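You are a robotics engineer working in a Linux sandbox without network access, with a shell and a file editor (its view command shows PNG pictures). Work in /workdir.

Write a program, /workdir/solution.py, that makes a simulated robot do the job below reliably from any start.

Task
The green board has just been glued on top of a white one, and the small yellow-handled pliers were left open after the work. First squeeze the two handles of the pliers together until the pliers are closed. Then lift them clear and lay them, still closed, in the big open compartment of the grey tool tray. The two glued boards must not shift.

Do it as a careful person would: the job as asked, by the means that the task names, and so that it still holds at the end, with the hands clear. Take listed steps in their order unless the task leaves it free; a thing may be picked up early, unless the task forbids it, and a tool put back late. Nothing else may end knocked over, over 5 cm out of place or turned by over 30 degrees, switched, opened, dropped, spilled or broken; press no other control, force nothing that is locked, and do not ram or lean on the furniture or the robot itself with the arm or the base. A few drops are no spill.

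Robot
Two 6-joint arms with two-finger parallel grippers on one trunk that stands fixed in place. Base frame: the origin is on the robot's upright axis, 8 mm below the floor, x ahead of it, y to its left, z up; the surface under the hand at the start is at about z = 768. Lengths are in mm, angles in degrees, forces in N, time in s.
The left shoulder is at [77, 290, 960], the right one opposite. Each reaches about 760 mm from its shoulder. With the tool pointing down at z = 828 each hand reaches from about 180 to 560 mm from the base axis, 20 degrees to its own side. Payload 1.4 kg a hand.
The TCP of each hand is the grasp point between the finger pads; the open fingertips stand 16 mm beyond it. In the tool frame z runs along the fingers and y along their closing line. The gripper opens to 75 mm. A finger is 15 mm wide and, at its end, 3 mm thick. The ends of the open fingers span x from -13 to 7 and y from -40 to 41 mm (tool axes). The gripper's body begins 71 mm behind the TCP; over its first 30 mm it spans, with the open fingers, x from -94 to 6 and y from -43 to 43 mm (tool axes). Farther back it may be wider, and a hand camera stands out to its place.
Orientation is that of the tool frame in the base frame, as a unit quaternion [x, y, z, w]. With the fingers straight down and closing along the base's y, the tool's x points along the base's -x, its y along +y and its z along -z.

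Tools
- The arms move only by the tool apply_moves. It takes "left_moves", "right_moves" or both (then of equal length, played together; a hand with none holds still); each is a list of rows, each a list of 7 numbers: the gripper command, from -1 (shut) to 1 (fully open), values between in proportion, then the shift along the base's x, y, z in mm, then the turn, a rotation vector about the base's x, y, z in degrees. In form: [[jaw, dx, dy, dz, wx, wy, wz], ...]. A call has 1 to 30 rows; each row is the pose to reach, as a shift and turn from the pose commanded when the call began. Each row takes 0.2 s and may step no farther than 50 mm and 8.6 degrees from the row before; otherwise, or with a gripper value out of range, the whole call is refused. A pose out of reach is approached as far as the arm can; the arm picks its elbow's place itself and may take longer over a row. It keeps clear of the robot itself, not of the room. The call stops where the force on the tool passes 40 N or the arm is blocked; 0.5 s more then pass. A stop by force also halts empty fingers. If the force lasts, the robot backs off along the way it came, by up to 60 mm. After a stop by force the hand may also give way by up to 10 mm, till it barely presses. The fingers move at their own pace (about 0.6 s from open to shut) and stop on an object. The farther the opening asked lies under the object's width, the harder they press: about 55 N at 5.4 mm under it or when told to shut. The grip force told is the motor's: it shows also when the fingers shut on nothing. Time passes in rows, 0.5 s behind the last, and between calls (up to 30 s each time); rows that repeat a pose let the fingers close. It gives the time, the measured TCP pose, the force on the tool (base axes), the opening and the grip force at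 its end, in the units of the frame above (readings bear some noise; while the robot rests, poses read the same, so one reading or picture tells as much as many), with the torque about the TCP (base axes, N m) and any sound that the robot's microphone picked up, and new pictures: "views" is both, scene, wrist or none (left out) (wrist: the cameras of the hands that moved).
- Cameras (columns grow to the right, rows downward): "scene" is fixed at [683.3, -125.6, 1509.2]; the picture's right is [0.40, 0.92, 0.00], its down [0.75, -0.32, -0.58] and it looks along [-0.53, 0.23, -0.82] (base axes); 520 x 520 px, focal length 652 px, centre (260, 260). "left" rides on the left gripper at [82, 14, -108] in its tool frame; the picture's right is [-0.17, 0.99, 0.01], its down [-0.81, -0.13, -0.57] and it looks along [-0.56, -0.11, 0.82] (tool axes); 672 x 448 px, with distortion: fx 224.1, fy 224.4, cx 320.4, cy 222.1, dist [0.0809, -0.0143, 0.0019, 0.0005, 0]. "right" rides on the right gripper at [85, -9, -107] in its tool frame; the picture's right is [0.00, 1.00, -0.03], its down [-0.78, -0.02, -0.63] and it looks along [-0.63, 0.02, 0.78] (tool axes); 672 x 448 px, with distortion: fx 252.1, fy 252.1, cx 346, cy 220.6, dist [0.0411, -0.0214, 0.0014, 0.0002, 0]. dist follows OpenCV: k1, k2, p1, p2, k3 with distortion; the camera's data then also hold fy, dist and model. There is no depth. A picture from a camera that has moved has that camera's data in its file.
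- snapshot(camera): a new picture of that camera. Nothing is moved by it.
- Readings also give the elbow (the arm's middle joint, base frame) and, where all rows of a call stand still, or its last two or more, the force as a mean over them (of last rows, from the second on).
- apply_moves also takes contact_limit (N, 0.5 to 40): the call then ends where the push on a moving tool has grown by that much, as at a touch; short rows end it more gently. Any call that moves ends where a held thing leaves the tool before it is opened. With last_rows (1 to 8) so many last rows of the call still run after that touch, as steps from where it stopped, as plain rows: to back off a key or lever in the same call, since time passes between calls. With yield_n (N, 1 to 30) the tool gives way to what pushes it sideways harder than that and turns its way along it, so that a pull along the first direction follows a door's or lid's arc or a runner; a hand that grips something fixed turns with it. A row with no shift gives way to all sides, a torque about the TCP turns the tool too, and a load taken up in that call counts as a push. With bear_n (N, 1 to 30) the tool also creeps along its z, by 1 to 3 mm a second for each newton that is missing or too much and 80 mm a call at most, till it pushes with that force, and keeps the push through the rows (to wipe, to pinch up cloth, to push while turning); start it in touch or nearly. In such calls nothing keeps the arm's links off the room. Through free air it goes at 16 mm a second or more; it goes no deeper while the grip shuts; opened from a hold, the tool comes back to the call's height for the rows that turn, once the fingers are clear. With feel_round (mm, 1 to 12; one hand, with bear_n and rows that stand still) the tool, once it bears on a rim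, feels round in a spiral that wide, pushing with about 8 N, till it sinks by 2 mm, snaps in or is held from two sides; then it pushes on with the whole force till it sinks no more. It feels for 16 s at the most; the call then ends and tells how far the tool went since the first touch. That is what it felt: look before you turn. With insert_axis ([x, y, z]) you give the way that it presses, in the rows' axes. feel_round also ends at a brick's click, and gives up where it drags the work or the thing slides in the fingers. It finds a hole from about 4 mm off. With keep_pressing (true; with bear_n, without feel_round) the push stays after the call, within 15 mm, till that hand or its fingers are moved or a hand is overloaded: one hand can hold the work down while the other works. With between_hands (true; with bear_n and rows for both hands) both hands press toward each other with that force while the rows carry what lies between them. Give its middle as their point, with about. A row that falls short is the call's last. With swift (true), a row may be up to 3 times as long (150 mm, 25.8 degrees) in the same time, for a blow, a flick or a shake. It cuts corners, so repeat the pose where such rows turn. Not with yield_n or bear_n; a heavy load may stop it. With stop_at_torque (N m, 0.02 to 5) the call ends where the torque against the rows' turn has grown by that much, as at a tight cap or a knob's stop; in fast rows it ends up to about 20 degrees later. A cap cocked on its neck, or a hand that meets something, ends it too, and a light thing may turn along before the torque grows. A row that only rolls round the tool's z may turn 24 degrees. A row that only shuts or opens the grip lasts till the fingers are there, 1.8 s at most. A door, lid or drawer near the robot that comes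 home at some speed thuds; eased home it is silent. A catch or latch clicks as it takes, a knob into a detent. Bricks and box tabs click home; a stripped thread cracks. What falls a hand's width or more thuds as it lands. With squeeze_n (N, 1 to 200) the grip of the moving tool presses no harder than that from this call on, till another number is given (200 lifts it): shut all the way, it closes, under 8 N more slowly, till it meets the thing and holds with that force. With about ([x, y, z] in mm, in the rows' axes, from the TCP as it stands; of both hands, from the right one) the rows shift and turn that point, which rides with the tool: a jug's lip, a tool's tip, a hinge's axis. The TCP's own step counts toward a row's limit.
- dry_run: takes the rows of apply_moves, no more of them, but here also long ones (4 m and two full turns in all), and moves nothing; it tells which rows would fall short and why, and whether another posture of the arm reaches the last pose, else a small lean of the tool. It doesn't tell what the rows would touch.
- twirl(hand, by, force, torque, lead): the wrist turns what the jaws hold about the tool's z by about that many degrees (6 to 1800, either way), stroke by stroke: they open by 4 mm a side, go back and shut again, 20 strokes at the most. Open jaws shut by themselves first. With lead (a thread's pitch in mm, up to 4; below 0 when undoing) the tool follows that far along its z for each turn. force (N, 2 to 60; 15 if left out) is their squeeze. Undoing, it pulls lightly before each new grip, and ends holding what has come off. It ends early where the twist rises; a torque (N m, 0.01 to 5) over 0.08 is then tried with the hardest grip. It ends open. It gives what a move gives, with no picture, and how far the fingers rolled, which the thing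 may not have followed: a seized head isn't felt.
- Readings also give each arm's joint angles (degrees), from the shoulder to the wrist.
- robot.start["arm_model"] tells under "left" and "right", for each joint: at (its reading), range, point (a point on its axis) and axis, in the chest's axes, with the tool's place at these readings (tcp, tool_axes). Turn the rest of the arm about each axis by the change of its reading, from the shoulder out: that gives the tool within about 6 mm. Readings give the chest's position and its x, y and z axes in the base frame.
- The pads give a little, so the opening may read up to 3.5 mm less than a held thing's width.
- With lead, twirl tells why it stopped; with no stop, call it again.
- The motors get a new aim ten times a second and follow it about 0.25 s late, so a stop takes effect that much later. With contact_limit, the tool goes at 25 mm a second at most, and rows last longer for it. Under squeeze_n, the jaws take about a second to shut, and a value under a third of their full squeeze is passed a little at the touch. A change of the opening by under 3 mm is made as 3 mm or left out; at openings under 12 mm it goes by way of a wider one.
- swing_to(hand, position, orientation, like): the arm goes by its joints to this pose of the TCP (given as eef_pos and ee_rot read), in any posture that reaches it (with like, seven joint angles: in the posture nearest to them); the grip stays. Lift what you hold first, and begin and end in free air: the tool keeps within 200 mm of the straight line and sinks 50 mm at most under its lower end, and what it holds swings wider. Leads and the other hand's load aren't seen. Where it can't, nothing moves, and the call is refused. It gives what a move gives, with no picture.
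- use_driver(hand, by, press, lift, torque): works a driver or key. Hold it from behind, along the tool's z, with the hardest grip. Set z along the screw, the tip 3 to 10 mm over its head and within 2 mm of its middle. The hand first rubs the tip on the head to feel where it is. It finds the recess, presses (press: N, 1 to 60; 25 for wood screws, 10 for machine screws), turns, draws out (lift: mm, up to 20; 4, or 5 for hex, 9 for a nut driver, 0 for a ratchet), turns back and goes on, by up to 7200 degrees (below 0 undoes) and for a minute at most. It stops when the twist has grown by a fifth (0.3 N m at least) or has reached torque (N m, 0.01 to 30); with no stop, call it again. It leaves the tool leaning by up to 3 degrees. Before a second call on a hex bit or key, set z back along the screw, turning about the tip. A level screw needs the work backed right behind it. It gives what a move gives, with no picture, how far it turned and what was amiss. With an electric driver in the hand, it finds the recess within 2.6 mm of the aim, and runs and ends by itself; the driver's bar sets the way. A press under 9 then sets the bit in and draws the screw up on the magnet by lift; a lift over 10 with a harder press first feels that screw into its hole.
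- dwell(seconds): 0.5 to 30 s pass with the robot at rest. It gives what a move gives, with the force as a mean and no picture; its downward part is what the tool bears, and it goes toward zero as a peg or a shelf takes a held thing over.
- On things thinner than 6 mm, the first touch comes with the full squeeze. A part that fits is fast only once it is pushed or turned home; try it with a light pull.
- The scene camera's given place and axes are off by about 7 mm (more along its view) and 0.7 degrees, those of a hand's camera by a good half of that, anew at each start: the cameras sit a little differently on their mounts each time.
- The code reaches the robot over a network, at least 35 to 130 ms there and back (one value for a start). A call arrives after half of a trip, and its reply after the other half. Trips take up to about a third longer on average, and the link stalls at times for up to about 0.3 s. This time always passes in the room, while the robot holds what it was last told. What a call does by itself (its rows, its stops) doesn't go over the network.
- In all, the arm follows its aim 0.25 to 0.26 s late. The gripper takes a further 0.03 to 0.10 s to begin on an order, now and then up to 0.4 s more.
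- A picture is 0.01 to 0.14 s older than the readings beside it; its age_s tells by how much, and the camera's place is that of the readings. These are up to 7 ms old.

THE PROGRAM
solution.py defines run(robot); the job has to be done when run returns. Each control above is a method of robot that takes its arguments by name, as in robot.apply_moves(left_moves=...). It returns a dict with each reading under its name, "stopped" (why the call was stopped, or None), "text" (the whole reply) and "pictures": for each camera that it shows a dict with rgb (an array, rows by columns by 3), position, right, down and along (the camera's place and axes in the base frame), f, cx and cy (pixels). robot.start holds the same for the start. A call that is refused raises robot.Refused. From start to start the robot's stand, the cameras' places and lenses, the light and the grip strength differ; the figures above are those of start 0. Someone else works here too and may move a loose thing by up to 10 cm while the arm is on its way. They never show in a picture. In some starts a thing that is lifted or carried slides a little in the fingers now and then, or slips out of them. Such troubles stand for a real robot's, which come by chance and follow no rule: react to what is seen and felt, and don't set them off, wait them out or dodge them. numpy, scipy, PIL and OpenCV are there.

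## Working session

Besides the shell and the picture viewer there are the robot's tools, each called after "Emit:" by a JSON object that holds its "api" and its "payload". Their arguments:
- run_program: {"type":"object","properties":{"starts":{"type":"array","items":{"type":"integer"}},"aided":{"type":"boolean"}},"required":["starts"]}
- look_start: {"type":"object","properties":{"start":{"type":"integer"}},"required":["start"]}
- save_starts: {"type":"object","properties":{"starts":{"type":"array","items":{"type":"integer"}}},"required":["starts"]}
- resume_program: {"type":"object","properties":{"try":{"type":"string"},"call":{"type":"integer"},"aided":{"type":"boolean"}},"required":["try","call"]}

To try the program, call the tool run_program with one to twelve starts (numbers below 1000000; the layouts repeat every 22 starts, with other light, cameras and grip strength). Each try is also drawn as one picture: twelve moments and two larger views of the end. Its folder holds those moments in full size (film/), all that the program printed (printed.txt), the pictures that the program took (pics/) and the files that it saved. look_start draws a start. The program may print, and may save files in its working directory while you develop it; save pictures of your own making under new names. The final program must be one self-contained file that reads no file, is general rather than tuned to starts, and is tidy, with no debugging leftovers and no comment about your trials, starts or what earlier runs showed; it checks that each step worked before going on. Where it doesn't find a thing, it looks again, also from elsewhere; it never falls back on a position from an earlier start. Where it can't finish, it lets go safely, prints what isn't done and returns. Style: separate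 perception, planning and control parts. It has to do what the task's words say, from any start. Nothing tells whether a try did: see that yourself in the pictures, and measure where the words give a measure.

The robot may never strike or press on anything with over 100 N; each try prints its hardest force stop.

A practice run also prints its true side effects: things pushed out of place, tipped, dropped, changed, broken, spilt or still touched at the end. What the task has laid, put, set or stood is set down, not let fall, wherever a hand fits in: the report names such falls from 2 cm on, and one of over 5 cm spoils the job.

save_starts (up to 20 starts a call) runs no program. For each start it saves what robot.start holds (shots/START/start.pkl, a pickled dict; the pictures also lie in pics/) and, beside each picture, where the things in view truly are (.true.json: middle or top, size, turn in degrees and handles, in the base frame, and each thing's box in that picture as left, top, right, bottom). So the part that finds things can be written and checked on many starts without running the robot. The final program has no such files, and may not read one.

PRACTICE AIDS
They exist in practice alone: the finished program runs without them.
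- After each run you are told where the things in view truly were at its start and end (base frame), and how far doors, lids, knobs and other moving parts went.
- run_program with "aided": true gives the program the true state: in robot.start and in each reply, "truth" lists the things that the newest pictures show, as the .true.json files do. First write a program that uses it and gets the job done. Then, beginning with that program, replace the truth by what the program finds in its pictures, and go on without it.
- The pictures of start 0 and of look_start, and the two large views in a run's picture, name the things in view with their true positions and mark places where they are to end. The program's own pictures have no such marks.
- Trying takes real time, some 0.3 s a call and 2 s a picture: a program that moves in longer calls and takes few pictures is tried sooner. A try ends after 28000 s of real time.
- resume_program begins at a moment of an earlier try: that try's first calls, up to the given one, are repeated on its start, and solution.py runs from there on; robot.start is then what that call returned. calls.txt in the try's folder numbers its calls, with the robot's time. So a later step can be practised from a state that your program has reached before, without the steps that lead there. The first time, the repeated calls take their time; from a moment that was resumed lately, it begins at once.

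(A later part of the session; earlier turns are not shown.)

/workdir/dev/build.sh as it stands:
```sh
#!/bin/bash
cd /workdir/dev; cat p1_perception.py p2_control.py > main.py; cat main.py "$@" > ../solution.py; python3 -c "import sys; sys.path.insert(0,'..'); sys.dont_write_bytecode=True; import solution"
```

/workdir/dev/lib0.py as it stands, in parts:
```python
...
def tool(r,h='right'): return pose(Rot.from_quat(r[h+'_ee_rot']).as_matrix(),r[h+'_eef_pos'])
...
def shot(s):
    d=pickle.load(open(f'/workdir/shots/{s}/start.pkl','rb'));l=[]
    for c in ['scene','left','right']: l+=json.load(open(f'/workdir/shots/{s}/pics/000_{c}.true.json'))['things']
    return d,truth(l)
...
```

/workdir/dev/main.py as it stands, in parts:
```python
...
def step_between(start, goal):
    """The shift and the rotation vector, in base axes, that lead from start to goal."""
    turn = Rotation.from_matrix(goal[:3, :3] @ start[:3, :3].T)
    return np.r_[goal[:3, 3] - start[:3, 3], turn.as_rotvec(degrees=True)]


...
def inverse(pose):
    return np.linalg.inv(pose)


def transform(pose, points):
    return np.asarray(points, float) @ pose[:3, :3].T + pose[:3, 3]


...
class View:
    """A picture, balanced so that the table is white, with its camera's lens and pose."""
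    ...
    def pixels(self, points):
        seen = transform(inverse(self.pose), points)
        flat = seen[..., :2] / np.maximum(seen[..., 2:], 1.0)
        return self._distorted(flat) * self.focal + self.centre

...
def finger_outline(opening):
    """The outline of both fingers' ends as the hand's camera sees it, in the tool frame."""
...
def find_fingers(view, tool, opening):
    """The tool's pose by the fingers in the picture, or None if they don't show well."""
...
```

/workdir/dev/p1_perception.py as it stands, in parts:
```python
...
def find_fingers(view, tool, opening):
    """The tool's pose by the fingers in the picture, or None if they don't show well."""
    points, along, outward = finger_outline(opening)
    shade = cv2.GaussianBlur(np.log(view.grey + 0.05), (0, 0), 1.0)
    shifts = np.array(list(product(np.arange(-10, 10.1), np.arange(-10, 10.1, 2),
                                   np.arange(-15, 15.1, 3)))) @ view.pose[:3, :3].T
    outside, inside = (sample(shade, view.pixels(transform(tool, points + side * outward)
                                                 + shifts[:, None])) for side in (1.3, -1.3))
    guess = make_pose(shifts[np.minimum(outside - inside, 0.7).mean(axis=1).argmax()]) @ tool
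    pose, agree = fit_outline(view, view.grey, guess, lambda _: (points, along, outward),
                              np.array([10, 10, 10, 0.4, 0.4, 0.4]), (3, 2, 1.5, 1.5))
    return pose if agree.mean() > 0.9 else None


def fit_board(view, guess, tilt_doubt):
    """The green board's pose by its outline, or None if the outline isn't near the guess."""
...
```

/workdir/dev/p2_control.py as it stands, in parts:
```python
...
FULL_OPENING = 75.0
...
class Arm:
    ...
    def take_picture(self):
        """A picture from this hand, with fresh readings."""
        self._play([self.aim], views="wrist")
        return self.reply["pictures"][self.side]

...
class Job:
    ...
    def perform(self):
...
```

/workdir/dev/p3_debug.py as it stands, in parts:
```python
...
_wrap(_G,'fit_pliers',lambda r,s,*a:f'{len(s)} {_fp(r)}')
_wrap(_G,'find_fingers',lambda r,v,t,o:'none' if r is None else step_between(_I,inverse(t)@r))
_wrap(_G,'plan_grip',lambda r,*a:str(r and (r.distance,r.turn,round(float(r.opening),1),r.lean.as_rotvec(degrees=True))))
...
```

```bash
cd /workdir/dev && cat p2_control.py
```

```text
# ===================================================================== planning

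TIP_DEPTH = 3.6                 # how far the fingertips reach below the handles' axis
LEAST_TIP_CLEARANCE = 1.2
CARRY_HEIGHT = 44.0             # of the held pliers' underside above the table
LOOK_HEIGHT = 95.0              # of the fingertips above the table


@dataclass
class Bench:
    """What is known of the work place."""
    table_z: float = ROUGH_TABLE_Z
    board: np.ndarray = None
    tray: Tray = None
    screwdriver: np.ndarray = None

    def screwdriver_distance(self, spots):
        """Distance of points in the tray's frame from the screwdriver's side."""
        if self.screwdriver is None:
            return np.full(spots.shape[:-1], np.inf)
        return np.linalg.norm(spots[..., None, :2] - self.screwdriver, axis=-1).min(axis=-1) - 7

    def room_in_bay(self, spots):
        """How much room points in the tray's frame have in the big compartment."""
        return np.minimum(-box_distance(spots, BAY_MIDDLE, BAY_HALF),
                          self.screwdriver_distance(spots))

    def surface(self, points, margin=0.0):
        """The height of the highest thing within the margin of each point."""
        spots = self.tray.from_base(points)
        in_tray = np.select([self.room_in_bay(spots) > margin,
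                             box_distance(spots, BAY_MIDDLE, BAY_HALF) < -margin,
                             box_distance(spots, PLATE_MIDDLE, PLATE_HALF) < -margin],
                            [FLOOR_Z, FLOOR_Z + 14, 0.0], RIM_Z)
        return np.select(
            [box_distance(spots, 0, RIM_HALF + 2.5) < margin,
             box_distance(transform(inverse(self.board), points), 0, BOARD_HALF) < margin],
            [self.tray.pose[2, 3] + in_tray * self.tray.size, self.board[2, 3]], self.table_z)


class Reach:
    """Tells from the arm's model which poses, as the arm reads them, it reaches with ease."""

    JOINT_MARGINS = np.array([3, 3, 0, 24, 2, 3, 6])        # the elbow stays well bent

    def __init__(self, model, chest):
        self.start = np.array(model["at"], float)
        self.limits = np.array(model["range"], float).T + np.outer([1, -1], self.JOINT_MARGINS)
        self.points = transform(chest, model["point"])
        self.axes = np.array(model["axis"]) @ chest[:3, :3].T
        self.tool = chest @ make_pose(model["tcp"],
                                      Rotation.from_matrix(np.transpose(model["tool_axes"])))

    def _forward(self, angles):
        turns = Rotation.from_rotvec(self.axes * (angles - self.start)[:, None], degrees=True)
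        chain, points, axes = np.eye(4), [], []
        for turn, point, axis in zip(turns.as_matrix(), self.points, self.axes):
            points.append(transform(chain, point))
            axes.append(chain[:3, :3] @ axis)
            joint = np.eye(4)
            joint[:3, :3], joint[:3, 3] = turn, point - turn @ point
            chain = chain @ joint
        pose = chain @ self.tool
        return pose, np.c_[np.radians(np.cross(axes, pose[:3, 3] - points)), axes].T

    def reaches(self, pose):
        angles = self.start
        for _ in range(20):
            now, jacobian = self._forward(angles)
            miss = step_between(now, pose)
            if np.abs(miss).max() < 0.1:
                angles = (angles + 180) % 360 - 180
                return np.all((self.limits[0] - 1e-6 <= angles) & (angles <= self.limits[1] + 1e-6))
            change = np.linalg.lstsq(jacobian, miss, rcond=None)[0]
            angles = angles + change / max(1.0, np.abs(change).max() / 25)
        return False

    def bearing(self, point):
        """The direction from the shoulder to a point."""
        x, y = point[:2] - self.points[0, :2]
        return np.degrees(np.arctan2(y, x))

    def heading(self, pose):
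        """The hand's heading, counted so that the wrist can turn straight between two of them."""
        bearing = self.bearing(pose[:3, 3])
        return bearing + (yaw_of(pose) - bearing) % 360 - 180

    def leaned(self, pose, error, most):
        """The pose leaned away from the shoulder just enough to be reached, or None."""
        across = level_pose([0, 0, 0], self.bearing(pose[:3, 3]))[:3, 1]
        for lean in np.arange(0, most + 0.1, 3):
            trial = stepped(pose, np.r_[0, 0, 0, -across * lean])
            if self.reaches(trial @ inverse(error)):
                return trial
        return None


def hand_pose(tips, heading):
    """The tool pointing down, its fingertips at a point, its camera looking along the heading."""
    return level_pose(tips, heading) @ step_pose([0, 0, TIP_Z, 0, 180, 0])


def looking_pose(point, heading, height, aside=0.0):
    """A hand pose from which the camera sees a point well clear of the fingers."""
    return hand_pose(transform(level_pose([*point[:2], height], heading), [-15, aside, 0]), heading)


def finger_hull(opening):
    """Points round both fingers, in the tool frame."""
    return np.array([[x, side * (opening / 2 + part * (TIP_THICKNESS + FINGER_FLARE * h)), TIP_Z - h]
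                     for h in (0, 7, 14, 21) for side in (-1, 1) for part in (0, 1)
                     for x in (TIP_FRONT, TIP_BACK, TIP_BACK - FINGER_RAKE * h)])


def settled(pliers, bench):
    """The pliers put exactly onto the surface under them, if they were seen lying flat on it."""
    ground = bench.surface(pliers.along(np.linspace(-5, HANDLE_MIDDLE, 6)))
    middle = pliers.along(HANDLE_MIDDLE)
    z = ground.max() + PIVOT_HEIGHT * pliers.size
    if np.ptp(ground) > 1 or abs(middle[2] - z) > 4 or abs(pliers.slope) > 6:
        return pliers
    return replace(pliers, pose=level_pose([*pliers.pose[:2, 3], z], yaw_of(pliers.pose)))


def is_put_away(pliers, bench):
    """Whether the pliers lie shut on the floor of the big compartment."""
    ends = bench.tray.from_base(pliers.along([-NOSE_LENGTH, HANDLE_TO]))
    return (pliers.spread < SHUT_SPREAD + 1.5 and ends[:, 2].max() < FLOOR_Z + PIVOT_HEIGHT + 8
            and box_distance(ends, BAY_MIDDLE, BAY_HALF).max() < 0)


@dataclass
class Grip:
    """A way to take the handles."""
    distance: float             # from the pivot, at size 1
    turn: float                 # 0 with the camera over the nose, 180 with it over the handles
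    opening: float
    lean: Rotation = Rotation.identity()

    def tool_pose(self, pliers):
        depth = min(TIP_DEPTH, PIVOT_HEIGHT * pliers.size - LEAST_TIP_CLEARANCE)
        pose = pliers.pose @ hand_pose([self.distance * pliers.size, 0, -depth], self.turn)
        tips = transform(pose, [0, 0, TIP_Z])
        return make_pose(tips, self.lean) @ make_pose(-tips) @ pose


def plan_grip(pliers, bench, arm):
    """The best grip for which the arm reaches and the fingers have room, or None."""
    for most_lean, (play, margin), turn, distance in product(
            (0, 15), ((11, 4), (6, 3), (3.5, 1.5)), (0, 180), (36, 44, 29, 52)):
        grip = Grip(distance, turn, pliers.width_at(distance + 12) + 2 * play)
        upright = grip.tool_pose(pliers)
        pose = arm.reach.leaned(upright, arm.error, most_lean)
        if pose is None:
            continue
        grip.lean = Rotation.from_matrix(pose[:3, :3] @ upright[:3, :3].T)
        hull = transform(grip.tool_pose(pliers), finger_hull(grip.opening))
        if np.all(hull[:, 2] > bench.surface(hull, margin) - 1):
            return grip
    return None


def plan_laying(held, bench, arm):
    """The tool pose that lays the held pliers where the compartment has most room, or None.

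    held gives the pliers in the tool frame.
    """
    tray = bench.tray
    middle = (HANDLE_TO - NOSE_LENGTH) / 2 * held.size
    half_width = held.width_at(HANDLE_TO) / 2
    body = [[x * held.size, y, 0] for x, y in ((-NOSE_LENGTH, 0), (HANDLE_TO, half_width),
                                               (HANDLE_TO, -half_width))]
    shape = np.r_[body, transform(inverse(held.pose), finger_hull(2 * half_width + 12))]
    places = np.array([[*(BAY_MIDDLE + shift), FLOOR_Z]
                       for shift in product(np.arange(-30, 31, 3), repeat=2)])
    best, best_score = None, -np.inf
    for yaw in range(0, 360, 10):
        turn = level_pose([0, 0, 0], yaw) @ make_pose([-middle, 0, PIVOT_HEIGHT * held.size])
        rooms = bench.room_in_bay(places[:, None] + transform(turn, shape) / tray.size).min(axis=1)
        upright = tray.pose @ make_pose(places[rooms.argmax()] * tray.size) @ turn @ inverse(held.pose)
        score = rooms.max() - 0.02 * abs(arm.reach.heading(upright) - arm.reach.heading(arm.pose))
        if rooms.max() < 2 or score < best_score:
            continue
        pose = arm.reach.leaned(upright, arm.error, 24)
        if pose is None:
            continue
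        laid = replace(held, pose=pose @ held.pose)
        score -= 0.3 * np.linalg.norm(step_between(upright, pose)[3:]) + 0.8 * abs(laid.slope)
        if score > best_score:
            floor = tray.to_base([0, 0, FLOOR_Z])[2]
            best, best_score = raised(pose, floor - underside(held, pose)), score
    return best


def underside(held, tool):
    """The height of the lowest point of the held pliers or of the fingers."""
    pliers = replace(held, pose=tool @ held.pose)
    heights = pliers.along([-NOSE_LENGTH, 0, HANDLE_TO])[:, 2]
    fingers = transform(tool, finger_hull(held.width_at(HANDLE_MIDDLE)))
    return min(np.min(heights - held.size * np.array([2, PIVOT_HEIGHT, HANDLE_RADIUS])),
               fingers[:, 2].min())


# ====================================================================== control

FULL_OPENING = 75.0
SQUEEZE_FORCE = 50.0
ATTEMPTS = 8


class Setback(Exception):
    """A step didn't work; the job can go on with a fresh look."""


class Failure(Exception):
    """The job can't go on."""


class Arm:
    """One arm: the pose that it is told, the pose that it reads, and how wrong that reading is."""

    def __init__(self, robot, side):
        self.robot, self.side, self.reply = robot, side, robot.start
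        chest = make_pose(robot.start["chest position"],
                          Rotation.from_matrix(np.transpose(robot.start["chest axes"])))
        self.reach = Reach(robot.start["arm_model"][side], chest)
        self.aim = self.reading
        self.error = np.eye(4)
        self.asked_opening = FULL_OPENING

    @property
    def reading(self):
        return make_pose(self.reply[f"{self.side}_eef_pos"],
                         Rotation.from_quat(self.reply[f"{self.side}_ee_rot"]))

    @property
    def pose(self):
        return self.reading @ self.error

    @property
    def opening(self):
        return self.reply[f"{self.side}_opening"]

    @property
    def lag(self):
        """How far the hand stays above the height that it is told."""
        return self.reading[2, 3] - self.aim[2, 3]

    def _play(self, aims, **options):
        jaw = 2 * self.asked_opening / FULL_OPENING - 1
        for first in range(0, len(aims), 20):
            batch = aims[first:first + 20]
            rows = [[float(jaw), *step_between(self.aim, aim).tolist()] for aim in batch]
            self.reply = self.robot.apply_moves(**{f"{self.side}_moves": rows}, **options)
            if self.reply["stopped"]:
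                self.aim = self.reading
                raise Setback(f"the {self.side} arm stopped: {self.reply['stopped']}")
            self.aim = batch[-1]

    def _glide(self, aims, pace):
        """Lead the aim through poses, by at most pace mm and 7 degrees a row."""
        rows = [self.aim]
        for aim in aims:
            start = rows[-1]
            step = step_between(start, aim)
            count = int(max(np.linalg.norm(step[:3]) / pace, np.linalg.norm(step[3:]) / 7)) + 1
            rows += [stepped(start, step * k / count) for k in range(1, count + 1)]
        self._play(rows[1:])

    def travel(self, goal, pace=25.0):
        """Go straight to a pose, turning the way the wrist allows and leaning where reach needs it."""
        start = self.pose
        swing = self.reach.heading(goal) - self.reach.heading(start)
        rest = step_between(start, stepped(goal, [0, 0, 0, 0, 0, -swing]))
        count = int(max(np.linalg.norm(rest[:3]) / 60, abs(swing) / 27)) + 1
        aims = []
        for part in np.arange(1, count + 1) / count:
            pose = stepped(stepped(start, rest * part), [0, 0, 0, 0, 0, swing * part])
            pose = self.reach.leaned(pose, self.error, 45)
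            if pose is None:
                raise Setback("a place is out of the arm's reach")
            aims.append(pose @ inverse(self.error))
        self._glide(aims, pace)

    def shift(self, step, pace=8.0):
        """Add a shift and a turn to the aim, so that the arm's present lag is allowed for."""
        self._glide([stepped(self.aim, step)], pace)

    def lower(self, distance):
        """Creep down by a distance; tell whether the hand got there without meeting anything."""
        goal = self.reading[2, 3] - distance
        most_lag = max(self.lag, 4.0) + 5
        while (rest := self.reading[2, 3] - goal) > 0.4:
            if self.lag > most_lag:
                return False
            self.shift([0, 0, -np.clip((rest - 1) / 2, 0.4, 3), 0, 0, 0], pace=2)
        return True

    def ease(self):
        """Take the downward pull off the joints, so that they don't slip while the jaws move."""
        self.shift([0, 0, max(self.lag - 1.5, 2.5), 0, 0, 0])

    def take_picture(self):
        """A picture from this hand, with fresh readings."""
        self._play([self.aim], views="wrist")
        return self.reply["pictures"][self.side]

    def set_opening(self, opening):
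        self.asked_opening = min(opening, FULL_OPENING)
        self._play([self.aim] * 3, squeeze_n=SQUEEZE_FORCE)


class Job:
    def __init__(self, robot):
        self.robot = robot
        self.arm = Arm(robot, "right")
        self.bench = Bench()
        self.mount = None           # the hand camera's pose in the tool frame
        self.size = None            # of the pliers, once measured from close by
        self.held = None            # the pliers in the tool frame, while they are held

    # ------------------------------------------------------------------ looking

    def scene_view(self):
        return View(self.robot.snapshot(camera="scene")["pictures"]["scene"])

    def hand_view(self):
        """A picture from the hand, with the camera's pose as well as it is known."""
        arm = self.arm
        view = View(arm.take_picture())
        if self.mount is None and (tool := find_fingers(view, arm.reading, arm.opening)) is not None:
            self.mount = inverse(tool) @ view.pose
        view.pose = arm.pose @ (inverse(arm.reading) @ view.pose if self.mount is None else self.mount)
        return view

    def note_board(self, view, tilt_doubt=6.0):
        """The board's pose as it appears in a view, or None."""
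        known = self.bench.board
        seen = find_board(view, self.bench.table_z, tilt_doubt)
        if seen is None and known is not None:
            seen = fit_board(view, known, tilt_doubt)
        if seen is not None and known is not None and seen[:3, 0] @ known[:3, 0] < 0:
            seen = seen @ level_pose([0, 0, 0], 180)
        return seen

    def look(self, landmarks):
        """Take a picture from the hand and place the hand by the first landmark that shows.

        Gives the view and the names of the landmarks seen, whose places are brought up to date.
        """
        arm, bench, view = self.arm, self.bench, self.hand_view()
        found = []
        for name in landmarks:
            if name == "board":
                known, seen = bench.board, self.note_board(view)
            else:
                tray = find_tray(view, bench.table_z, bench.tray.size)
                known, seen = bench.tray.pose, tray and tray.pose
            if seen is None or abs(seen[2, 3] - known[2, 3]) > 45:
                continue
            levelled = level_pose([*seen[:2, 3], known[2, 3]], yaw_of(seen))
            change = np.abs(step_between(known, levelled))
            if found or change[:2].max() > 10 or change[5] > 3:
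                known[:] = levelled
            if not found:
                correction = known @ inverse(seen)
                arm.error = inverse(arm.reading) @ correction @ arm.pose
                view.pose = correction @ view.pose
            if name == "tray" and (line := find_screwdriver(view, bench.tray)) is not None:
                bench.screwdriver = line
            found.append(name)
        return view, found

    def landmarks_near(self, point):
        """The landmarks' names, the one nearer to a point first."""
        to_board = box_distance(transform(inverse(self.bench.board), point), 0, BOARD_HALF)
        to_tray = box_distance(self.bench.tray.from_base(point), 0, RIM_HALF)
        return ["board", "tray"] if to_board < to_tray + 40 else ["tray", "board"]

    def search_views(self):
        """Ever new views of the table, from the scene camera and from the hand in several places."""
        yield self.scene_view()
        for spot in ([330, -180], [340, -40], [320, 90], [430, -130], [330, -330]):
            self.rise(LOOK_HEIGHT + 30)
            tips = np.r_[spot, self.bench.table_z + LOOK_HEIGHT + 30]
            self.arm.travel(hand_pose(tips, self.arm.reach.bearing(tips) - 30))
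            yield self.hand_view()
            yield self.scene_view()

    def survey(self):
        """Find the boards, which tell the table's height, and the tray."""
        bench = self.bench
        for view in self.search_views():
            seen = self.note_board(view, tilt_doubt=0.7)
            if seen is not None:
                bench.board = level_pose(seen[:3, 3], yaw_of(seen))
                bench.table_z = seen[2, 3] - STACK_HEIGHT
                if view.dist.any():
                    view.pose = bench.board @ inverse(seen) @ view.pose
                if tray := find_tray(view, bench.table_z):
                    middle = [*tray.pose[:2, 3], bench.table_z + PLATE_HEIGHT * tray.size]
                    bench.tray = Tray(level_pose(middle, yaw_of(tray.pose)), tray.size)
                    bench.screwdriver = find_screwdriver(view, tray)
                    return
        raise Failure("the boards or the tray can't be found")

    def spot_pliers(self, view):
        """The pliers as one view shows them, taken to lie on what is under them, or None."""
        z = self.bench.table_z + STACK_HEIGHT + PIVOT_HEIGHT
        sight = sight_handles(view, z)
        if sight is None:
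            return None
        z = float(self.bench.surface(sight.middle_at(z))) + PIVOT_HEIGHT
        like = Pliers(make_pose(UP * z), self.size or 1.0, OPEN_SPREAD)
        return fit_pliers([sight], like, ["size"]) or replace(
            like, pose=make_pose(sight.middle_at(z) - [HANDLE_MIDDLE, 0, 0]))

    def find_pliers(self):
        """Search for the pliers, then measure them from two sides."""
        if self.size and (rough := self.spot_pliers(self.hand_view())):
            return self.measure_pliers(rough)
        for view in self.search_views():
            if rough := self.spot_pliers(view):
                return self.measure_pliers(rough)
        raise Failure("the pliers can't be found")

    def measure_pliers(self, rough):
        arm, bench = self.arm, self.bench
        middle = rough.along(HANDLE_MIDDLE)
        bearing = arm.reach.bearing(middle)
        heading = bearing + np.clip((yaw_of(rough.pose) - bearing + 180) % 360 - 180, -80, 80)
        sights = []
        for aside in (-35, 35):
            arm.travel(looking_pose(middle, heading, bench.table_z + LOOK_HEIGHT, aside))
            view, _ = self.look(self.landmarks_near(middle))
            sights.append(sight_handles(view, middle[2]))
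        if not all(sights) or self.mount is None:
            raise Setback("the hand's camera doesn't show the pliers and the fingers")
        like = Pliers(make_pose(UP * crossing_height(*sights)), self.size or rough.size, 0)
        pliers = fit_pliers(sights, like, ["height", "slope"] + ["size"] * (self.size is None))
        if pliers is None or not -3 < pliers.along(HANDLE_MIDDLE)[2] - bench.table_z < 70:
            raise Setback("the two pictures of the pliers don't agree")
        self.size = pliers.size
        return settled(pliers, bench)

    def check_held(self, view):
        """Make sure that the pliers are still in the fingers, and note how they sit there."""
        arm = self.arm
        like = replace(self.held, pose=arm.pose @ self.held.pose)
        sight = sight_handles(view, like.along(HANDLE_MIDDLE)[2])
        seen = sight and fit_pliers([between_fingers(sight, arm.pose, arm.opening)], like, ["slope"])
        if seen and seen.pose[:3, 0] @ like.pose[:3, 0] > 0:
            self.held = replace(self.held, pose=inverse(arm.pose) @ seen.pose)
        self.check_grip()
        return seen

    def check_grip(self):
        if self.arm.opening < HANDLE_RADIUS:
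            self.held = None
            raise Setback("the pliers aren't in the fingers")

    # ------------------------------------------------------------------- acting

    def rise(self, height):
        """Go straight up till the fingertips are at least this high above the table."""
        missing = self.bench.table_z + height + TIP_Z - self.arm.pose[2, 3]
        if missing > 8:
            self.arm.travel(raised(self.arm.pose, missing), pace=12)

    def straddle(self, pliers):
        """Bring the open fingers down on both sides of the handles, just clear of the surface."""
        arm = self.arm
        grip = plan_grip(pliers, self.bench, arm)
        if grip is None:
            raise Setback("the fingers can't get at the handles")
        landmarks = self.landmarks_near(pliers.along(grip.distance))[:1]
        above = self.bench.table_z + STACK_HEIGHT + 45 + TIP_Z - grip.tool_pose(pliers)[2, 3]
        arm.asked_opening = grip.opening
        arm.travel(raised(grip.tool_pose(pliers), above + 20))
        arm.travel(raised(grip.tool_pose(pliers), above), pace=10)
        for _ in range(10):
            view, _ = self.look(landmarks)
            sight = sight_handles(view, pliers.along(HANDLE_MIDDLE)[2])
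            seen = sight and fit_pliers([between_fingers(sight, arm.pose, arm.opening)], pliers)
            if not seen or np.abs(step_between(pliers.pose, seen.pose)).max() > 15:
                raise Setback("the pliers aren't where they were")
            pliers = seen
            miss = step_between(arm.pose, grip.tool_pose(pliers))
            height = -miss[2]
            lined_up = np.linalg.norm(miss[:2]) < 4 and np.abs(miss[3:]).max() < 2.5
            if height > 16:
                arm.shift(miss + np.r_[UP * max(height - 25, 11), 0, 0, 0], pace=5)
            elif not lined_up or height < -0.9:
                arm.shift(np.r_[UP * (28 - height), 0, 0, 0])
            elif height > 0.8:
                if not arm.lower(height):
                    arm.ease()
                    return pliers, grip
            else:
                arm.ease()
                return pliers, grip
        raise Setback("the hand doesn't settle over the handles")

    def squeeze(self, pliers, grip):
        """Shut the fingers and make sure that the pliers closed."""
        arm = self.arm
        arm.set_opening(0.0)
        shut = replace(pliers, spread=SHUT_SPREAD)
        self.held = replace(shut, pose=inverse(arm.pose) @ pliers.pose)
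        seen = self.check_held(self.hand_view())
        if arm.opening > shut.width_at(grip.distance + 12) + 1.5:
            raise Setback("the pliers didn't close")

    def carry(self):
        """Lift the pliers clear and take them over the big compartment; give the pose to lay them."""
        arm, bench = self.arm, self.bench

        def aloft(pose):
            return raised(pose, bench.table_z + CARRY_HEIGHT - underside(self.held, pose))

        arm.travel(raised(aloft(arm.pose), 4), pace=5)
        self.check_held(self.look(self.landmarks_near(arm.pose[:3, 3]))[0])
        for _ in range(5):
            goal = plan_laying(self.held, bench, arm)
            if goal is None:
                raise Failure("the arm doesn't reach a free place in the compartment")
            if np.linalg.norm(step_between(arm.pose, goal)[[0, 1, 5]]) < 15:
                return goal
            arm.travel(raised(aloft(goal), 2), pace=15)
            self.check_grip()
            self.check_held(self.look(["tray"])[0])
        raise Failure("the hand doesn't settle over the compartment")

    def lay(self, goal):
        arm = self.arm
        arm.shift(step_between(arm.pose, raised(goal, 30)), pace=5)
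        arm.shift(step_between(arm.pose, raised(goal, 12)), pace=5)
        self.check_held(self.hand_view())
        self.let_go()

    def let_go(self):
        """Set the held pliers down on what is under them and open the fingers."""
        arm = self.arm
        pliers = replace(self.held, pose=arm.pose @ self.held.pose)
        ground = self.bench.surface(pliers.along(np.linspace(-NOSE_LENGTH, HANDLE_TO, 20))).max()
        arm.lower(underside(self.held, arm.pose) - ground)
        arm.ease()
        self.held = None
        arm.set_opening(arm.opening + 14)

    def perform(self):
        left = Arm(self.robot, "left")
        left.travel(hand_pose([270, 370, left.pose[2, 3]], 0), pace=35)
        self.survey()
        for _ in range(ATTEMPTS):
            try:
                self.rise(LOOK_HEIGHT)
                self.arm.set_opening(FULL_OPENING)
                pliers = self.find_pliers()
                if is_put_away(pliers, self.bench):
                    return
                self.squeeze(*self.straddle(pliers))
                self.lay(self.carry())
            except Setback as setback:
                print(f"Trying again: {setback}.")
                if self.held and self.arm.opening > HANDLE_RADIUS:
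                    self.let_go()
                self.held = None
        raise Failure("too many attempts went wrong")

    def withdraw(self):
        if self.held:
            self.let_go()
        self.rise(LOOK_HEIGHT + 30)


def run(robot):
    job = Job(robot)
    try:
        job.perform()
        print("Done: the pliers lie closed in the tray's big compartment.")
    except (Failure, Setback, robot.Refused) as reason:
        print(f"Not done: the pliers don't lie closed in the tray, because {reason}.")
    job.withdraw()
```

```bash
cd /workdir/dev && sed -n 205,262p p1_perception.py; cat t4.py; cat a5.py; cat ../runs/008_start0/out.txt | head -30; ls ../runs/008_start0 ../runs/008_start0/pics | head -40
```

```text
        return (green - blue - 2 * np.maximum(red - green, 0)) / (green + 0.1)

    def blue(self):
        red, _, blue = cv2.split(cv2.GaussianBlur(self.rgb, (0, 0), 1.0))
        return (blue - red) / (blue + 0.1)


def sample(image, pixels, order=1):
    return map_coordinates(image, [pixels[..., 1], pixels[..., 0]], order=order, mode="nearest")


def blobs(mask, least):
    """The pixels of each connected patch of the mask, the biggest first."""
    _, labels, stats, _ = cv2.connectedComponentsWithStats(mask.astype(np.uint8))
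    areas = stats[1:, cv2.CC_STAT_AREA]
    return [np.argwhere(labels == k + 1)[:, ::-1] for k in np.argsort(-areas) if areas[k] >= least]


def in_work_area(points):
    return box_distance(points, [400, -50], [280, 450]) < 0


def fit_outline(view, image, guess, outline, doubt, reaches, colour=None):
    """Fit a dark thing's outline to the picture; give its pose and the edge points that agree.

    outline(pose) gives points of the outline with the directions along it and outward.
    doubt is how far each of the pose's six numbers may be off, reaches are the search
    widths in pixels, and colour is a map that has to be higher inside than outside.
    """
    image = cv2.GaussianBlur(image, (0, 0), 0.6)
    step = np.zeros(6)
    for reach in reaches:
        pose = guess @ step_pose(step)
        points, along, outward = outline(pose)
        at, ahead, beyond = (view.pixels(transform(pose, points + shift))
                             for shift in (0, along, outward))
        normals = unit((ahead - at)[:, ::-1] * [1, -1])
        normals *= np.sign(np.sum((beyond - at) * normals, axis=1))[:, None]
        offsets = np.linspace(-reach, reach, 81)
        lines = at[:, None] + offsets[:, None] * normals[:, None]
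        rise = np.gradient(sample(image, lines, order=3), offsets, axis=1) * view.holds(lines)
        if colour is not None:
            aside = 3 * normals[:, None]
            rise *= sample(colour, lines - aside) - sample(colour, lines + aside) > 0.08
        edges = at + offsets[rise.argmax(axis=1), None] * normals
        found = rise.max(axis=1) > 0.04

        def misses(trial):
            where = view.pixels(transform(guess @ step_pose(trial), points))
            return np.sum((where - edges) * normals, axis=1) * found

        width = reach / 4
        step = least_squares(lambda trial: np.r_[softened(misses(trial), width) / width,
                                                 trial / doubt], step).x
    return guess @ step_pose(step), found & (np.abs(misses(step)) < 0.6)


def finger_outline(opening):
from main import *
import pickle,time
L=pickle.load(open('/workdir/runs/003_start0/log.pkl','rb'))
class R: start=L[0][1]
a=Arm(R,'right')
for t,r in L[2:]:
    a.reply=r; t0=time.time(); print(t,np.round(step_between(a.reach._forward(np.array(r['right_joint angles']))[0],a.reading),1),a.reach.reaches(a.reading),round(time.time()-t0,3))
from lib0 import *
np.set_printoptions(precision=2,suppress=True,linewidth=200)
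def model(sh,w):
    X0,tL,tR,sL,sR,X1,bs,dy=sh; P=[];D=[];O=[];lab=[]
    for sg,t,s in ((-1,tL,sL),(1,tR,sR)):
        y=w/2+dy
        for u in np.linspace(4,24,12): P.append([X0,sg*(y+t+s*u),16-u]);D.append([0,sg*s,-1]);O.append([0,sg,0]);lab.append(0)
        for u in np.linspace(.35,.65,4): P.append([X0,sg*(y+t*u),16]);D.append([0,1,0]);O.append([1,0,0]);lab.append(1)
        for u in np.linspace(.25,.75,5): P.append([X0+(X1-X0)*u,sg*y,16]);D.append([1,0,0]);O.append([0,-sg,0]);lab.append(2)
        for u in np.linspace(3,18,12): P.append([X1-u,sg*y,16-bs*u]);D.append([1,0,bs]);O.append([0,-sg,0]);lab.append(3)
    return np.array(P),np.array(D),np.array(O),np.array(lab)
def measure(v,M,P,D,O,rng):
    g=cv2.GaussianBlur(v.rgb.astype(np.float32).mean(2),(0,0),.6)
    uv=v.pix(apply(M,P)); t=v.pix(apply(M,P+D))-uv; n=np.c_[t[:,1],-t[:,0]];n/=np.linalg.norm(n,axis=1)[:,None]
    n*=np.sign(((v.pix(apply(M,P+O))-uv)*n).sum(1))[:,None]
    s=np.arange(-rng,rng+.01,.05); q=uv[:,None]+s[None,:,None]*n[:,None]
    b=map_coordinates(g,[q[...,1],q[...,0]],order=3,mode='nearest'); gr=np.gradient(b,axis=1)*20
    k=gr.argmax(1); return uv+n*s[k][:,None],n,gr.max(1)>15
sh=np.array([5.5,3,3,.3,.3,-6,1,0.])
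items=[]
for s in range(40):
    d,T=shot(s)
    for h in ('right','left'):
        v=View(d['pictures'][h]); items.append(dict(tag=(s,h),vs=[(v,d[h+'_opening'])],M=inv(v.T)@tool(d,h),x=np.zeros(7)))
L=pickle.load(open('/workdir/runs/003_start0/log.pkl','rb'))
items[0]['vs']+= [(View(L[i][1]['pictures']['right']),L[i][1]['right_opening']) for i in (6,)]
print(items[0]['vs'][1][1])
sig=np.array([4,4,4,.3,.3,.3,.3])
def res(it,x,sh):
    out=[]
    for (v,w),(m,n,g) in zip(it['vs'],it['m']):
        out.append((((v.pix(apply(it['M']@twist(x),model(sh,w)[0]))-m)*n).sum(1)+x[6])[g])
    return np.concatenate(out+[.15*x/sig])
for it in items:  # coarse
    v,w=it['vs'][0];P,D,O,_=model(sh,w); g=cv2.GaussianBlur(np.log(v.rgb.mean(2)+10),(0,0),1)
    a=v.pix(apply(it['M'],P+1.3*O));b=v.pix(apply(it['M'],P-1.3*O))
    best=max((np.mean(map_coordinates(g,(a+[i,j]).T[::-1],order=1)-map_coordinates(g,(b+[i,j]).T[::-1],order=1)),i,j) for i in range(-16,17) for j in range(-16,17,2))
    it['x'][:3]=it['M'][:3,:3].T@np.array([best[1],best[2],0])*145/v.K[0,0]
for rng in (4,2,2,1.5,1.5):
    A=np.zeros((8,8));bb=np.zeros(8)
    for it in items:
        it['m']=[measure(v,it['M']@twist(it['x']),*model(sh,w)[:3],rng) for v,w in it['vs']]
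        r=least_squares(lambda x:res(it,x,sh),it['x'],loss='cauchy',f_scale=.4); it['x']=r.x; it['r']=r.fun[:-7]
        f0=r.fun; W=1/(1+(f0/.4)**2); W[-7:]=1
        Jx=np.array([(res(it,r.x+e*1e-4,sh)-f0)/1e-4 for e in np.eye(7)]).T; Js=np.array([(res(it,r.x,sh+e*1e-4)-f0)/1e-4 for e in np.eye(8)]).T
        Pm=np.diag(W)-(W[:,None]*Jx)@np.linalg.inv(Jx.T@(W[:,None]*Jx))@(Jx.T*W)
        A+=Js.T@Pm@Js;bb+=Js.T@Pm@f0
    sh=sh-np.linalg.solve(A+1e-4*np.eye(8),bb); print(sh,np.median(np.concatenate([np.abs(it['r']) for it in items])))
print('sd',.15*np.sqrt(np.diag(np.linalg.inv(A))))
X=np.array([it['x'] for it in items]); print(X[::2].mean(0),X[1::2].mean(0),X.std(0),np.abs(X).max(0)); print(X[:8])
print(np.median([it['r'] for it in items if len(it['r'])==66],0))
[2 3s] survey [415.4 -88.4 794.7] tray [374.4 109.2 789.6] 3.4 0.984
[4 5s] fit_pliers 1 [405.1 -99.5 799.7] yaw 63.3 slope 0.0 size 0.923 spread 13.0
[6 9s] find_fingers none
[6 9s] look ['board', 'tray'] err [ 8.6 -0.5  0.7 -1.   0.5 -1.9] tips above table 99.0 tilt 0.7 lag 3.6 tcp [454.9 -98.  886. ]
[8 13s] find_fingers none
[8 13s] look ['board', 'tray'] err [ 8.3 -0.8  0.  -1.3  0.1 -1.7] tips above table 89.5 tilt 1.0 lag -4.5 tcp [382.4 -66.8 876.5]
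[8 13s] find_pliers RAISED the hand's camera doesn't show the pliers and the fingers
[10 16s] fit_pliers 1 [405.1 -99.5 799.7] yaw 63.4 slope 0.0 size 0.923 spread 13.1
[12 18s] find_fingers none
[12 18s] look ['board', 'tray'] err [ 7.5  1.   0.8 -1.   0.3 -1.6] tips above table 99.7 tilt 0.7 lag 4.4 tcp [444.3 -94.6 886.9]
[14 21s] find_fingers none
[14 21s] look ['board', 'tray'] err [ 8.4 -1.2  0.  -1.3  0.2 -1.8] tips above table 89.0 tilt 1.0 lag -5.1 tcp [383.4 -68.6 875.9]
[14 21s] find_pliers RAISED the hand's camera doesn't show the pliers and the fingers
[16 24s] fit_pliers 1 [405.1 -99.5 799.7] yaw 63.4 slope 0.0 size 0.923 spread 13.1
[18 26s] find_fingers none
[18 26s] look ['board', 'tray'] err [ 7.1  1.1  0.8 -1.1  0.2 -1.7] tips above table 98.9 tilt 0.7 lag 3.6 tcp [443.8 -93.3 886. ]
[20 30s] find_fingers none
[20 30s] look ['board', 'tray'] err [ 8.5 -1.2  0.  -1.3  0.3 -1.8] tips above table 89.7 tilt 0.9 lag -4.3 tcp [384.5 -69.9 876.7]
[20 30s] find_pliers RAISED the hand's camera doesn't show the pliers and the fingers
[22 33s] fit_pliers 1 [405.1 -99.5 799.7] yaw 63.4 slope 0.0 size 0.922 spread 13.1
[24 35s] find_fingers none
[24 35s] look ['board', 'tray'] err [ 7.6  1.3  0.5 -1.2  0.5 -1.6] tips above table 99.9 tilt 0.5 lag 4.7 tcp [444.  -93.2 886.8]
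[26 39s] find_fingers none
[26 39s] look ['board', 'tray'] err [ 8.1 -0.7  0.1 -1.2  0.2 -1.8] tips above table 89.4 tilt 0.6 lag -5.0 tcp [382.9 -68.1 876.4]
[26 39s] find_pliers RAISED the hand's camera doesn't show the pliers and the fingers
[28 41s] fit_pliers 1 [405.2 -99.6 799.7] yaw 63.5 slope 0.0 size 0.923 spread 13.1
[30 44s] find_fingers none
[30 44s] look ['board', 'tray'] err [ 7.4  1.1  0.5 -1.   0.4 -1.6] tips above table 97.6 tilt 0.7 lag 2.5 tcp [444.2 -94.9 884.6]
[32 47s] find_fingers none
[32 47s] look ['board', 'tray'] err [ 8.3 -0.9 -0.1 -1.2  0.3 -1.8] tips above table 89.2 tilt 1.0 lag -4.8 tcp [383.6 -68.1 876.4]
../runs/008_start0:
calls.txt
film
film.png
log.pkl
out.txt
pics
printed.txt
solution.py

../runs/008_start0/pics:
000_left.json
000_left.png
000_right.json
000_right.png
000_scene.json
000_scene.png
002_scene.json
002_scene.png
004_scene.json
004_scene.png
006_right.json
006_right.png
009_right.json
009_right.png
011_scene.json
011_scene.png
013_right.json
013_right.png
016_right.json
016_right.png
018_scene.json
018_scene.png
020_right.json
020_right.png
023_right.json
023_right.png
025_scene.json
025_scene.png
027_right.json
```

```bash
cd /workdir/dev && cat > t5.py <<'E'
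from main import *
import main, pickle, lib0
np.set_printoptions(precision=1,suppress=True,linewidth=200)
orig=main.fit_outline; last={}
def fo(*a,**k):
    r=orig(*a,**k); last['r']=r; last['guess']=a[2]; return r
main.fit_outline=fo
L=pickle.load(open('/workdir/runs/008_start0/log.pkl','rb'))
ims=[]
for i in (0,6,8):
    r=L[i][2]; v=View(r['pictures']['right']); T=lib0.tool(r)
    find_fingers(v,T,r['right_opening']); p,ag=last['r']
    print(step_between(np.eye(4),inverse(T)@last['guess']),step_between(np.eye(4),inverse(T)@p),''.join('.X'[int(not a)] for a in ag))
    im=cv2.resize(r['pictures']['right']['rgb'][:,:,::-1],None,fx=4,fy=4,interpolation=cv2.INTER_CUBIC)
    for P,c in ((last['guess'],(255,0,0)),(p,(0,0,255))):
        for u in v.pixels(transform(P,finger_outline(r['right_opening'])[0])): cv2.circle(im,tuple(np.rint((u+.5)*4).astype(int).tolist()),2,c,-1)
    ims.append(im[160*4:320*4,220*4:500*4])
cv2.imwrite('/tmp/a.png',np.vstack(ims[:2]))
E
python3 t5.py
```

```text
[-3.1  2.9 -2.6  0.  -0.   0. ] [-2.5  2.6 -1.7 -0.1 -0.1  0.1] ............................................................................
[-1.2  1.8 -4.9 -0.   0.  -0. ] [-2.2  2.6 -1.7 -0.2 -0.   0.2] ......X....XX........XXXXXXXX.......X.......................................
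[-1.2  2.8 -4.9 -0.  -0.   0. ] [-2.3  2.8 -1.5 -0.2  0.1  0.2] ...X......X...XXXX.......X..XXX....X........................................
```

View /tmp/a.png

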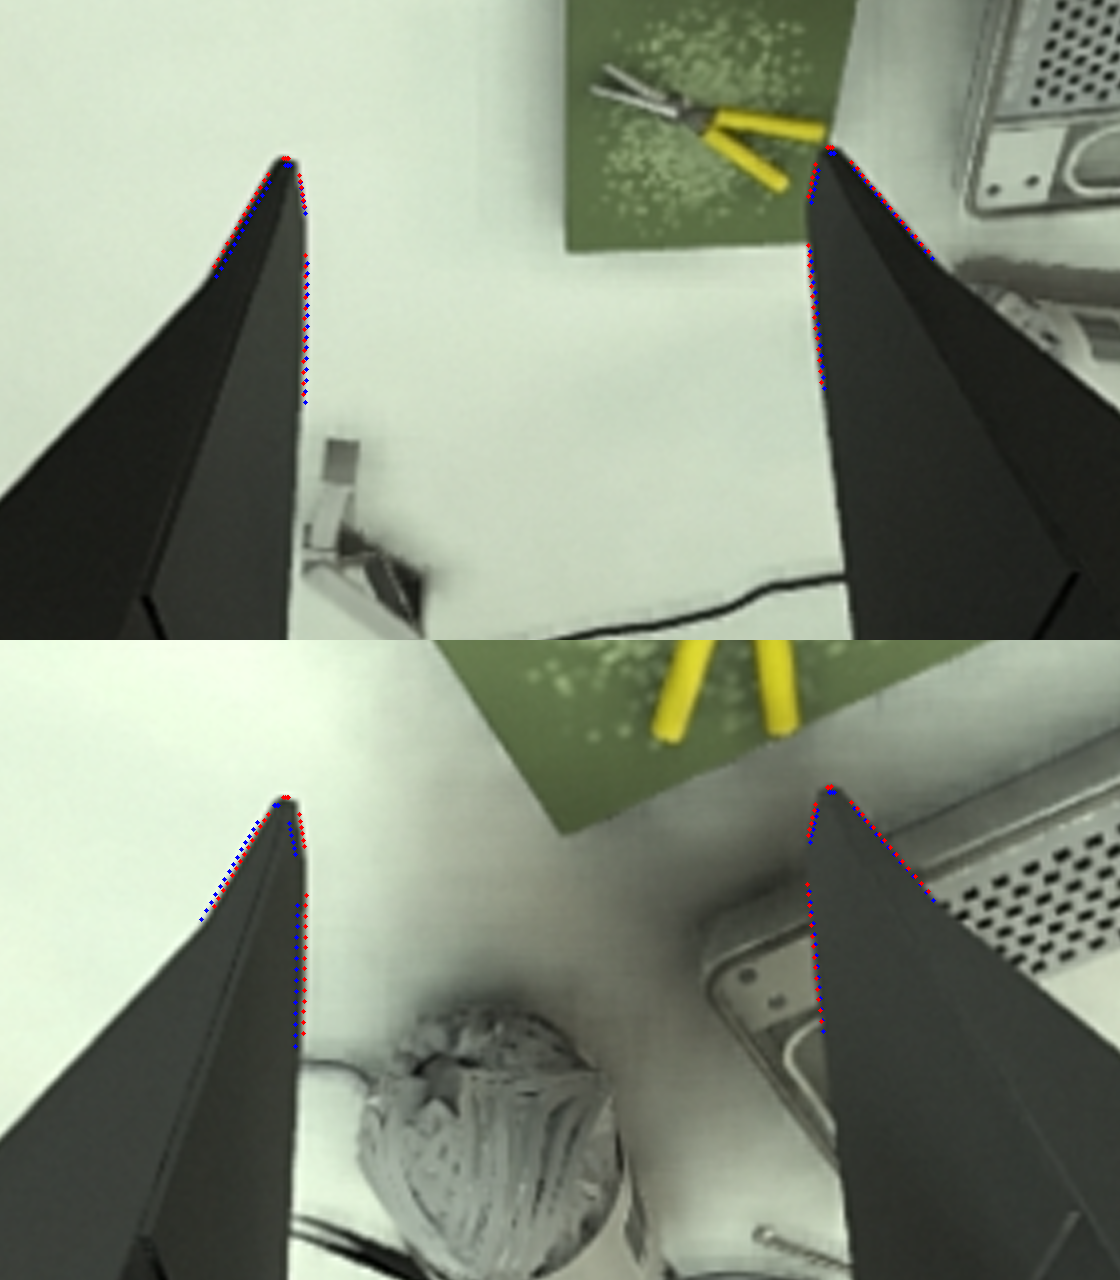

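```bash
cd /workdir/dev && cat > t5.py <<'E'
from main import *
import main, pickle, lib0,time
np.set_printoptions(precision=1,suppress=True,linewidth=200)
orig=main.fit_outline; last={}
def fo(*a,**k):
    r=orig(*a,**k); last['r']=r; last['guess']=a[2]; return r
main.fit_outline=fo
for s in range(40):
    r,_=lib0.shot(s); v=View(r['pictures']['right']); T=lib0.tool(r); t0=time.time()
    find_fingers(v,T,r['right_opening']); p,ag=last['r']
    print(s,step_between(np.eye(4),inverse(T)@p),round(ag.mean(),2),round(time.time()-t0,2))
E
python3 t5.py
```

```text
0 [-2.5  2.6 -1.7 -0.1 -0.1  0.1] 1.0 0.08
1 [-3.8  0.9  5.8  0.1  0.1 -0.2] 1.0 0.07
2 [-0.1 -0.3  2.8 -0.   0.1  0.1] 1.0 0.07
3 [-3.   1.2 -1.7  0.1 -0.1  0.2] 0.95 0.07
4 [ 2.2 -1.2 -0.1  0.2  0.1 -0.5] 1.0 0.07
5 [ 1.5 -2.6 -5.9 -0.1  0.   0.1] 1.0 0.07
6 [-2.7  0.2  2.8 -0.1  0.1  0.2] 0.93 0.09
7 [-8.2  2.   4.4  0.2 -0.1 -0.3] 1.0 0.08
8 [ 3.  -4.5 -6.9  0.4  0.1 -0.1] 1.0 0.07
9 [-0.9  1.   1.2  0.2  0.1  0.1] 0.99 0.07
10 [ 0.4  1.1 -5.8 -0.2 -0.2  0.1] 1.0 0.07
11 [ 1.9 -2.8 -6.8 -0.2  0.   0.3] 1.0 0.07
12 [-1.8  0.4 -5.3  0.2 -0.  -0. ] 1.0 0.07
13 [ 2.4 -1.4 -3.4  0.1  0.2  0. ] 1.0 0.07
14 [-1.7  2.4  0.5  0.1 -0.  -0.1] 1.0 0.07
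15 [ 4.2 -2.  -4.4  0.4  0.3 -0.2] 1.0 0.07
16 [ 0.   2.4  2.2  0.5  0.2 -0.1] 0.97 0.07
17 [-8.9  0.5  8.8 -0.   0.   0.2] 1.0 0.07
18 [ 2.4 -0.3 -2.5 -0.2 -0.   0. ] 1.0 0.07
19 [ 2.2  0.8  0.  -0.1 -0.1  0.3] 0.97 0.07
20 [ 0.6 -2.3 -4.2  0.1  0.   0.4] 1.0 0.07
21 [-0.4 -2.9  2.8  0.3 -0.1 -0.1] 1.0 0.07
22 [-0.8 -0.1 -1.7 -0.2  0.   0.2] 1.0 0.07
23 [-1.9 -1.8 -3.  -0.2  0.1  0.2] 1.0 0.07
24 [-1.   4.2  5.6 -0.3  0.1 -0. ] 0.99 0.07
25 [-3.7 -0.2  5.1 -0.2  0.3  0.2] 1.0 0.07
26 [ 1.5  1.7 -0.6  0.  -0.2 -0.1] 0.99 0.07
27 [ 2.  -2.2 -1.6  0.1  0.1  0.1] 0.97 0.07
28 [-5.7  5.9  7.4 -0.1  0.1 -0.2] 1.0 0.08
29 [-0.2 -0.7  2.5 -0.1  0.1 -0. ] 1.0 0.07
30 [-0.5 -4.9 -2.  -0.  -0.   0.1] 1.0 0.07
31 [-1.1  4.1  2.6  0.2  0.2 -0.1] 1.0 0.07
32 [-0.5 -1.3 -0.1  0.1  0.   0. ] 1.0 0.07
33 [-2.  -0.9  5.   0.1 -0.1 -0.1] 0.99 0.07
34 [-3.4 -0.8 -0.9  0.4  0.2 -0.3] 1.0 0.07
35 [ 1.9  2.7 -4.2  0.2  0.  -0. ] 1.0 0.07
36 [-8.1  5.6 -1.4  0.4 -0.1 -0.3] 1.0 0.07
37 [-5.3 -0.3  2.6  0.3 -0.3 -0.2] 1.0 0.07
38 [-1.6 -0.3  3.3  0.3  0.4 -0.2] 1.0 0.08
39 [-4.9  0.9  5.6  0.1 -0.2  0.5] 1.0 0.07
```

```bash
cd /workdir/dev && python3 - <<'E'
import re
p=open('p1_perception.py').read()
p=p.replace('''    """The tool's pose by the fingers in the picture, or None if they don't show well."""''','''    """The tool's pose by the fingers in the picture, and the share of their outline that agrees."""''')
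p=p.replace("    return pose if agree.mean() > 0.9 else None\n\n\ndef fit_board","    return pose, agree.mean()\n\n\ndef fit_board")
open('p1_perception.py','w').write(p)
c=open('p2_control.py').read()
c=c.replace('''        self.mount = None           # the hand camera's pose in the tool frame
''','''        self.mount = None           # the hand camera's pose in the tool frame
        self.mount_agreement = 0.7  # what a picture of the fingers has to beat to tell the mount
''')
c=c.replace('''    def hand_view(self):
        """A picture from the hand, with the camera's pose as well as it is known."""
        arm = self.arm
        view = View(arm.take_picture())
        if self.mount is None and (tool := find_fingers(view, arm.reading, arm.opening)) is not None:
            self.mount = inverse(tool) @ view.pose
''','''    def note_mount(self, view):
        """Measure how the camera sits on the hand, unless a clear picture has told that already."""
        if self.mount_agreement < 0.9 and self.arm.opening > FULL_OPENING - 5:
            tool, agreement = find_fingers(view, self.arm.reading, self.arm.opening)
            if agreement > self.mount_agreement:
                self.mount, self.mount_agreement = inverse(tool) @ view.pose, agreement

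    def hand_view(self):
        """A picture from the hand, with the camera's pose as well as it is known."""
        arm = self.arm
        view = View(arm.take_picture())
        self.note_mount(view)
''')
c=c.replace('''    def perform(self):
''','''    def perform(self):
        self.note_mount(View(self.robot.start["pictures"]["right"]))
''')
c=c.replace("ATTEMPTS = 8","ATTEMPTS = 3")
open('p2_control.py','w').write(c)
d=open('p3_debug.py').read()
d=d.replace("'none' if r is None else step_between(_I,inverse(t)@r))","f'{step_between(_I,inverse(t)@r[0])} {r[1]:.2f}')")
open('p3_debug.py','w').write(d)
E
./build.sh p3_debug.py
```

```text
(no output)
```

Emit:
{"api": "run_program", "payload": {"starts": [0], "aided": true}}

```text
start 0: the program ran to its end; ended at 192 s after 142 calls; force stops 0; side effects: none; picture: runs/009_start0/film.png
truly, at the start (base frame, mm): small pliers middle [409.0, -96.0, 796.0], turned -180.0 degrees; pliers handle middle [403.0, -86.0, 797.0], turned to -0.0 degrees (shut -16.0, open 3.0); grey tool tray top [343.0, 133.0, 771.0], turned -176.0 degrees; green printed cover middle [409.0, -96.0, 786.0], turned -180.0 degrees; white printed plaque middle [409.0, -96.0, 774.0], turned -180.0 degrees; grey tool tray middle [366.0, 103.0, 781.0], turned -176.0 degrees; blue screwdriver middle [392.0, 132.0, 779.0], turned -180.0 degrees; crochet hook middle [468.0, 219.0, 771.0], turned -180.0 degrees; white yarn skein middle [541.0, 71.0, 807.0], turned -11.0 degrees; white yarn length middle [548.0, 243.0, 775.0]; tweezer leg middle [622.0, 113.0, 772.0], turned to -0.0 degrees (shut 0.0, open 6.0); hex driver middle [630.0, 216.0, 774.0], turned -180.0 degrees
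truly, at the end (base frame, mm): small pliers middle [327.0, 137.0, 776.0], turned 66.0 degrees; pliers handle middle [334.0, 133.0, 776.0], turned to -16.0 degrees (shut -16.0, open 3.0); grey tool tray top [343.0, 133.0, 771.0], turned -176.0 degrees; green printed cover middle [409.0, -96.0, 786.0], turned -180.0 degrees; white printed plaque middle [409.0, -96.0, 774.0], turned -180.0 degrees; blue screwdriver middle [392.0, 132.0, 779.0], turned -180.0 degrees; grey tool tray middle [366.0, 103.0, 781.0], turned -176.0 degrees; crochet hook middle [468.0, 219.0, 771.0], turned -180.0 degrees; white yarn skein middle [541.0, 71.0, 807.0], turned -11.0 degrees; white yarn length middle [548.0, 243.0, 775.0]; tweezer leg middle [622.0, 113.0, 772.0], turned to -0.0 degrees (shut 0.0, open 6.0); hex driver middle [630.0, 216.0, 774.0], turned -180.0 degrees
truly, parts that move: pliers handle turns from -16 (shut) to 3 (open) degrees: -0 at the start, -16 to -0 on the way, -16 at the end; tweezer leg turns from 0 (shut) to 6 (open) degrees: -0 at the start, -0 to -0 on the way, -0 at the end
Not done: the pliers don't lie closed in the tray, because too many attempts went wrong.
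```

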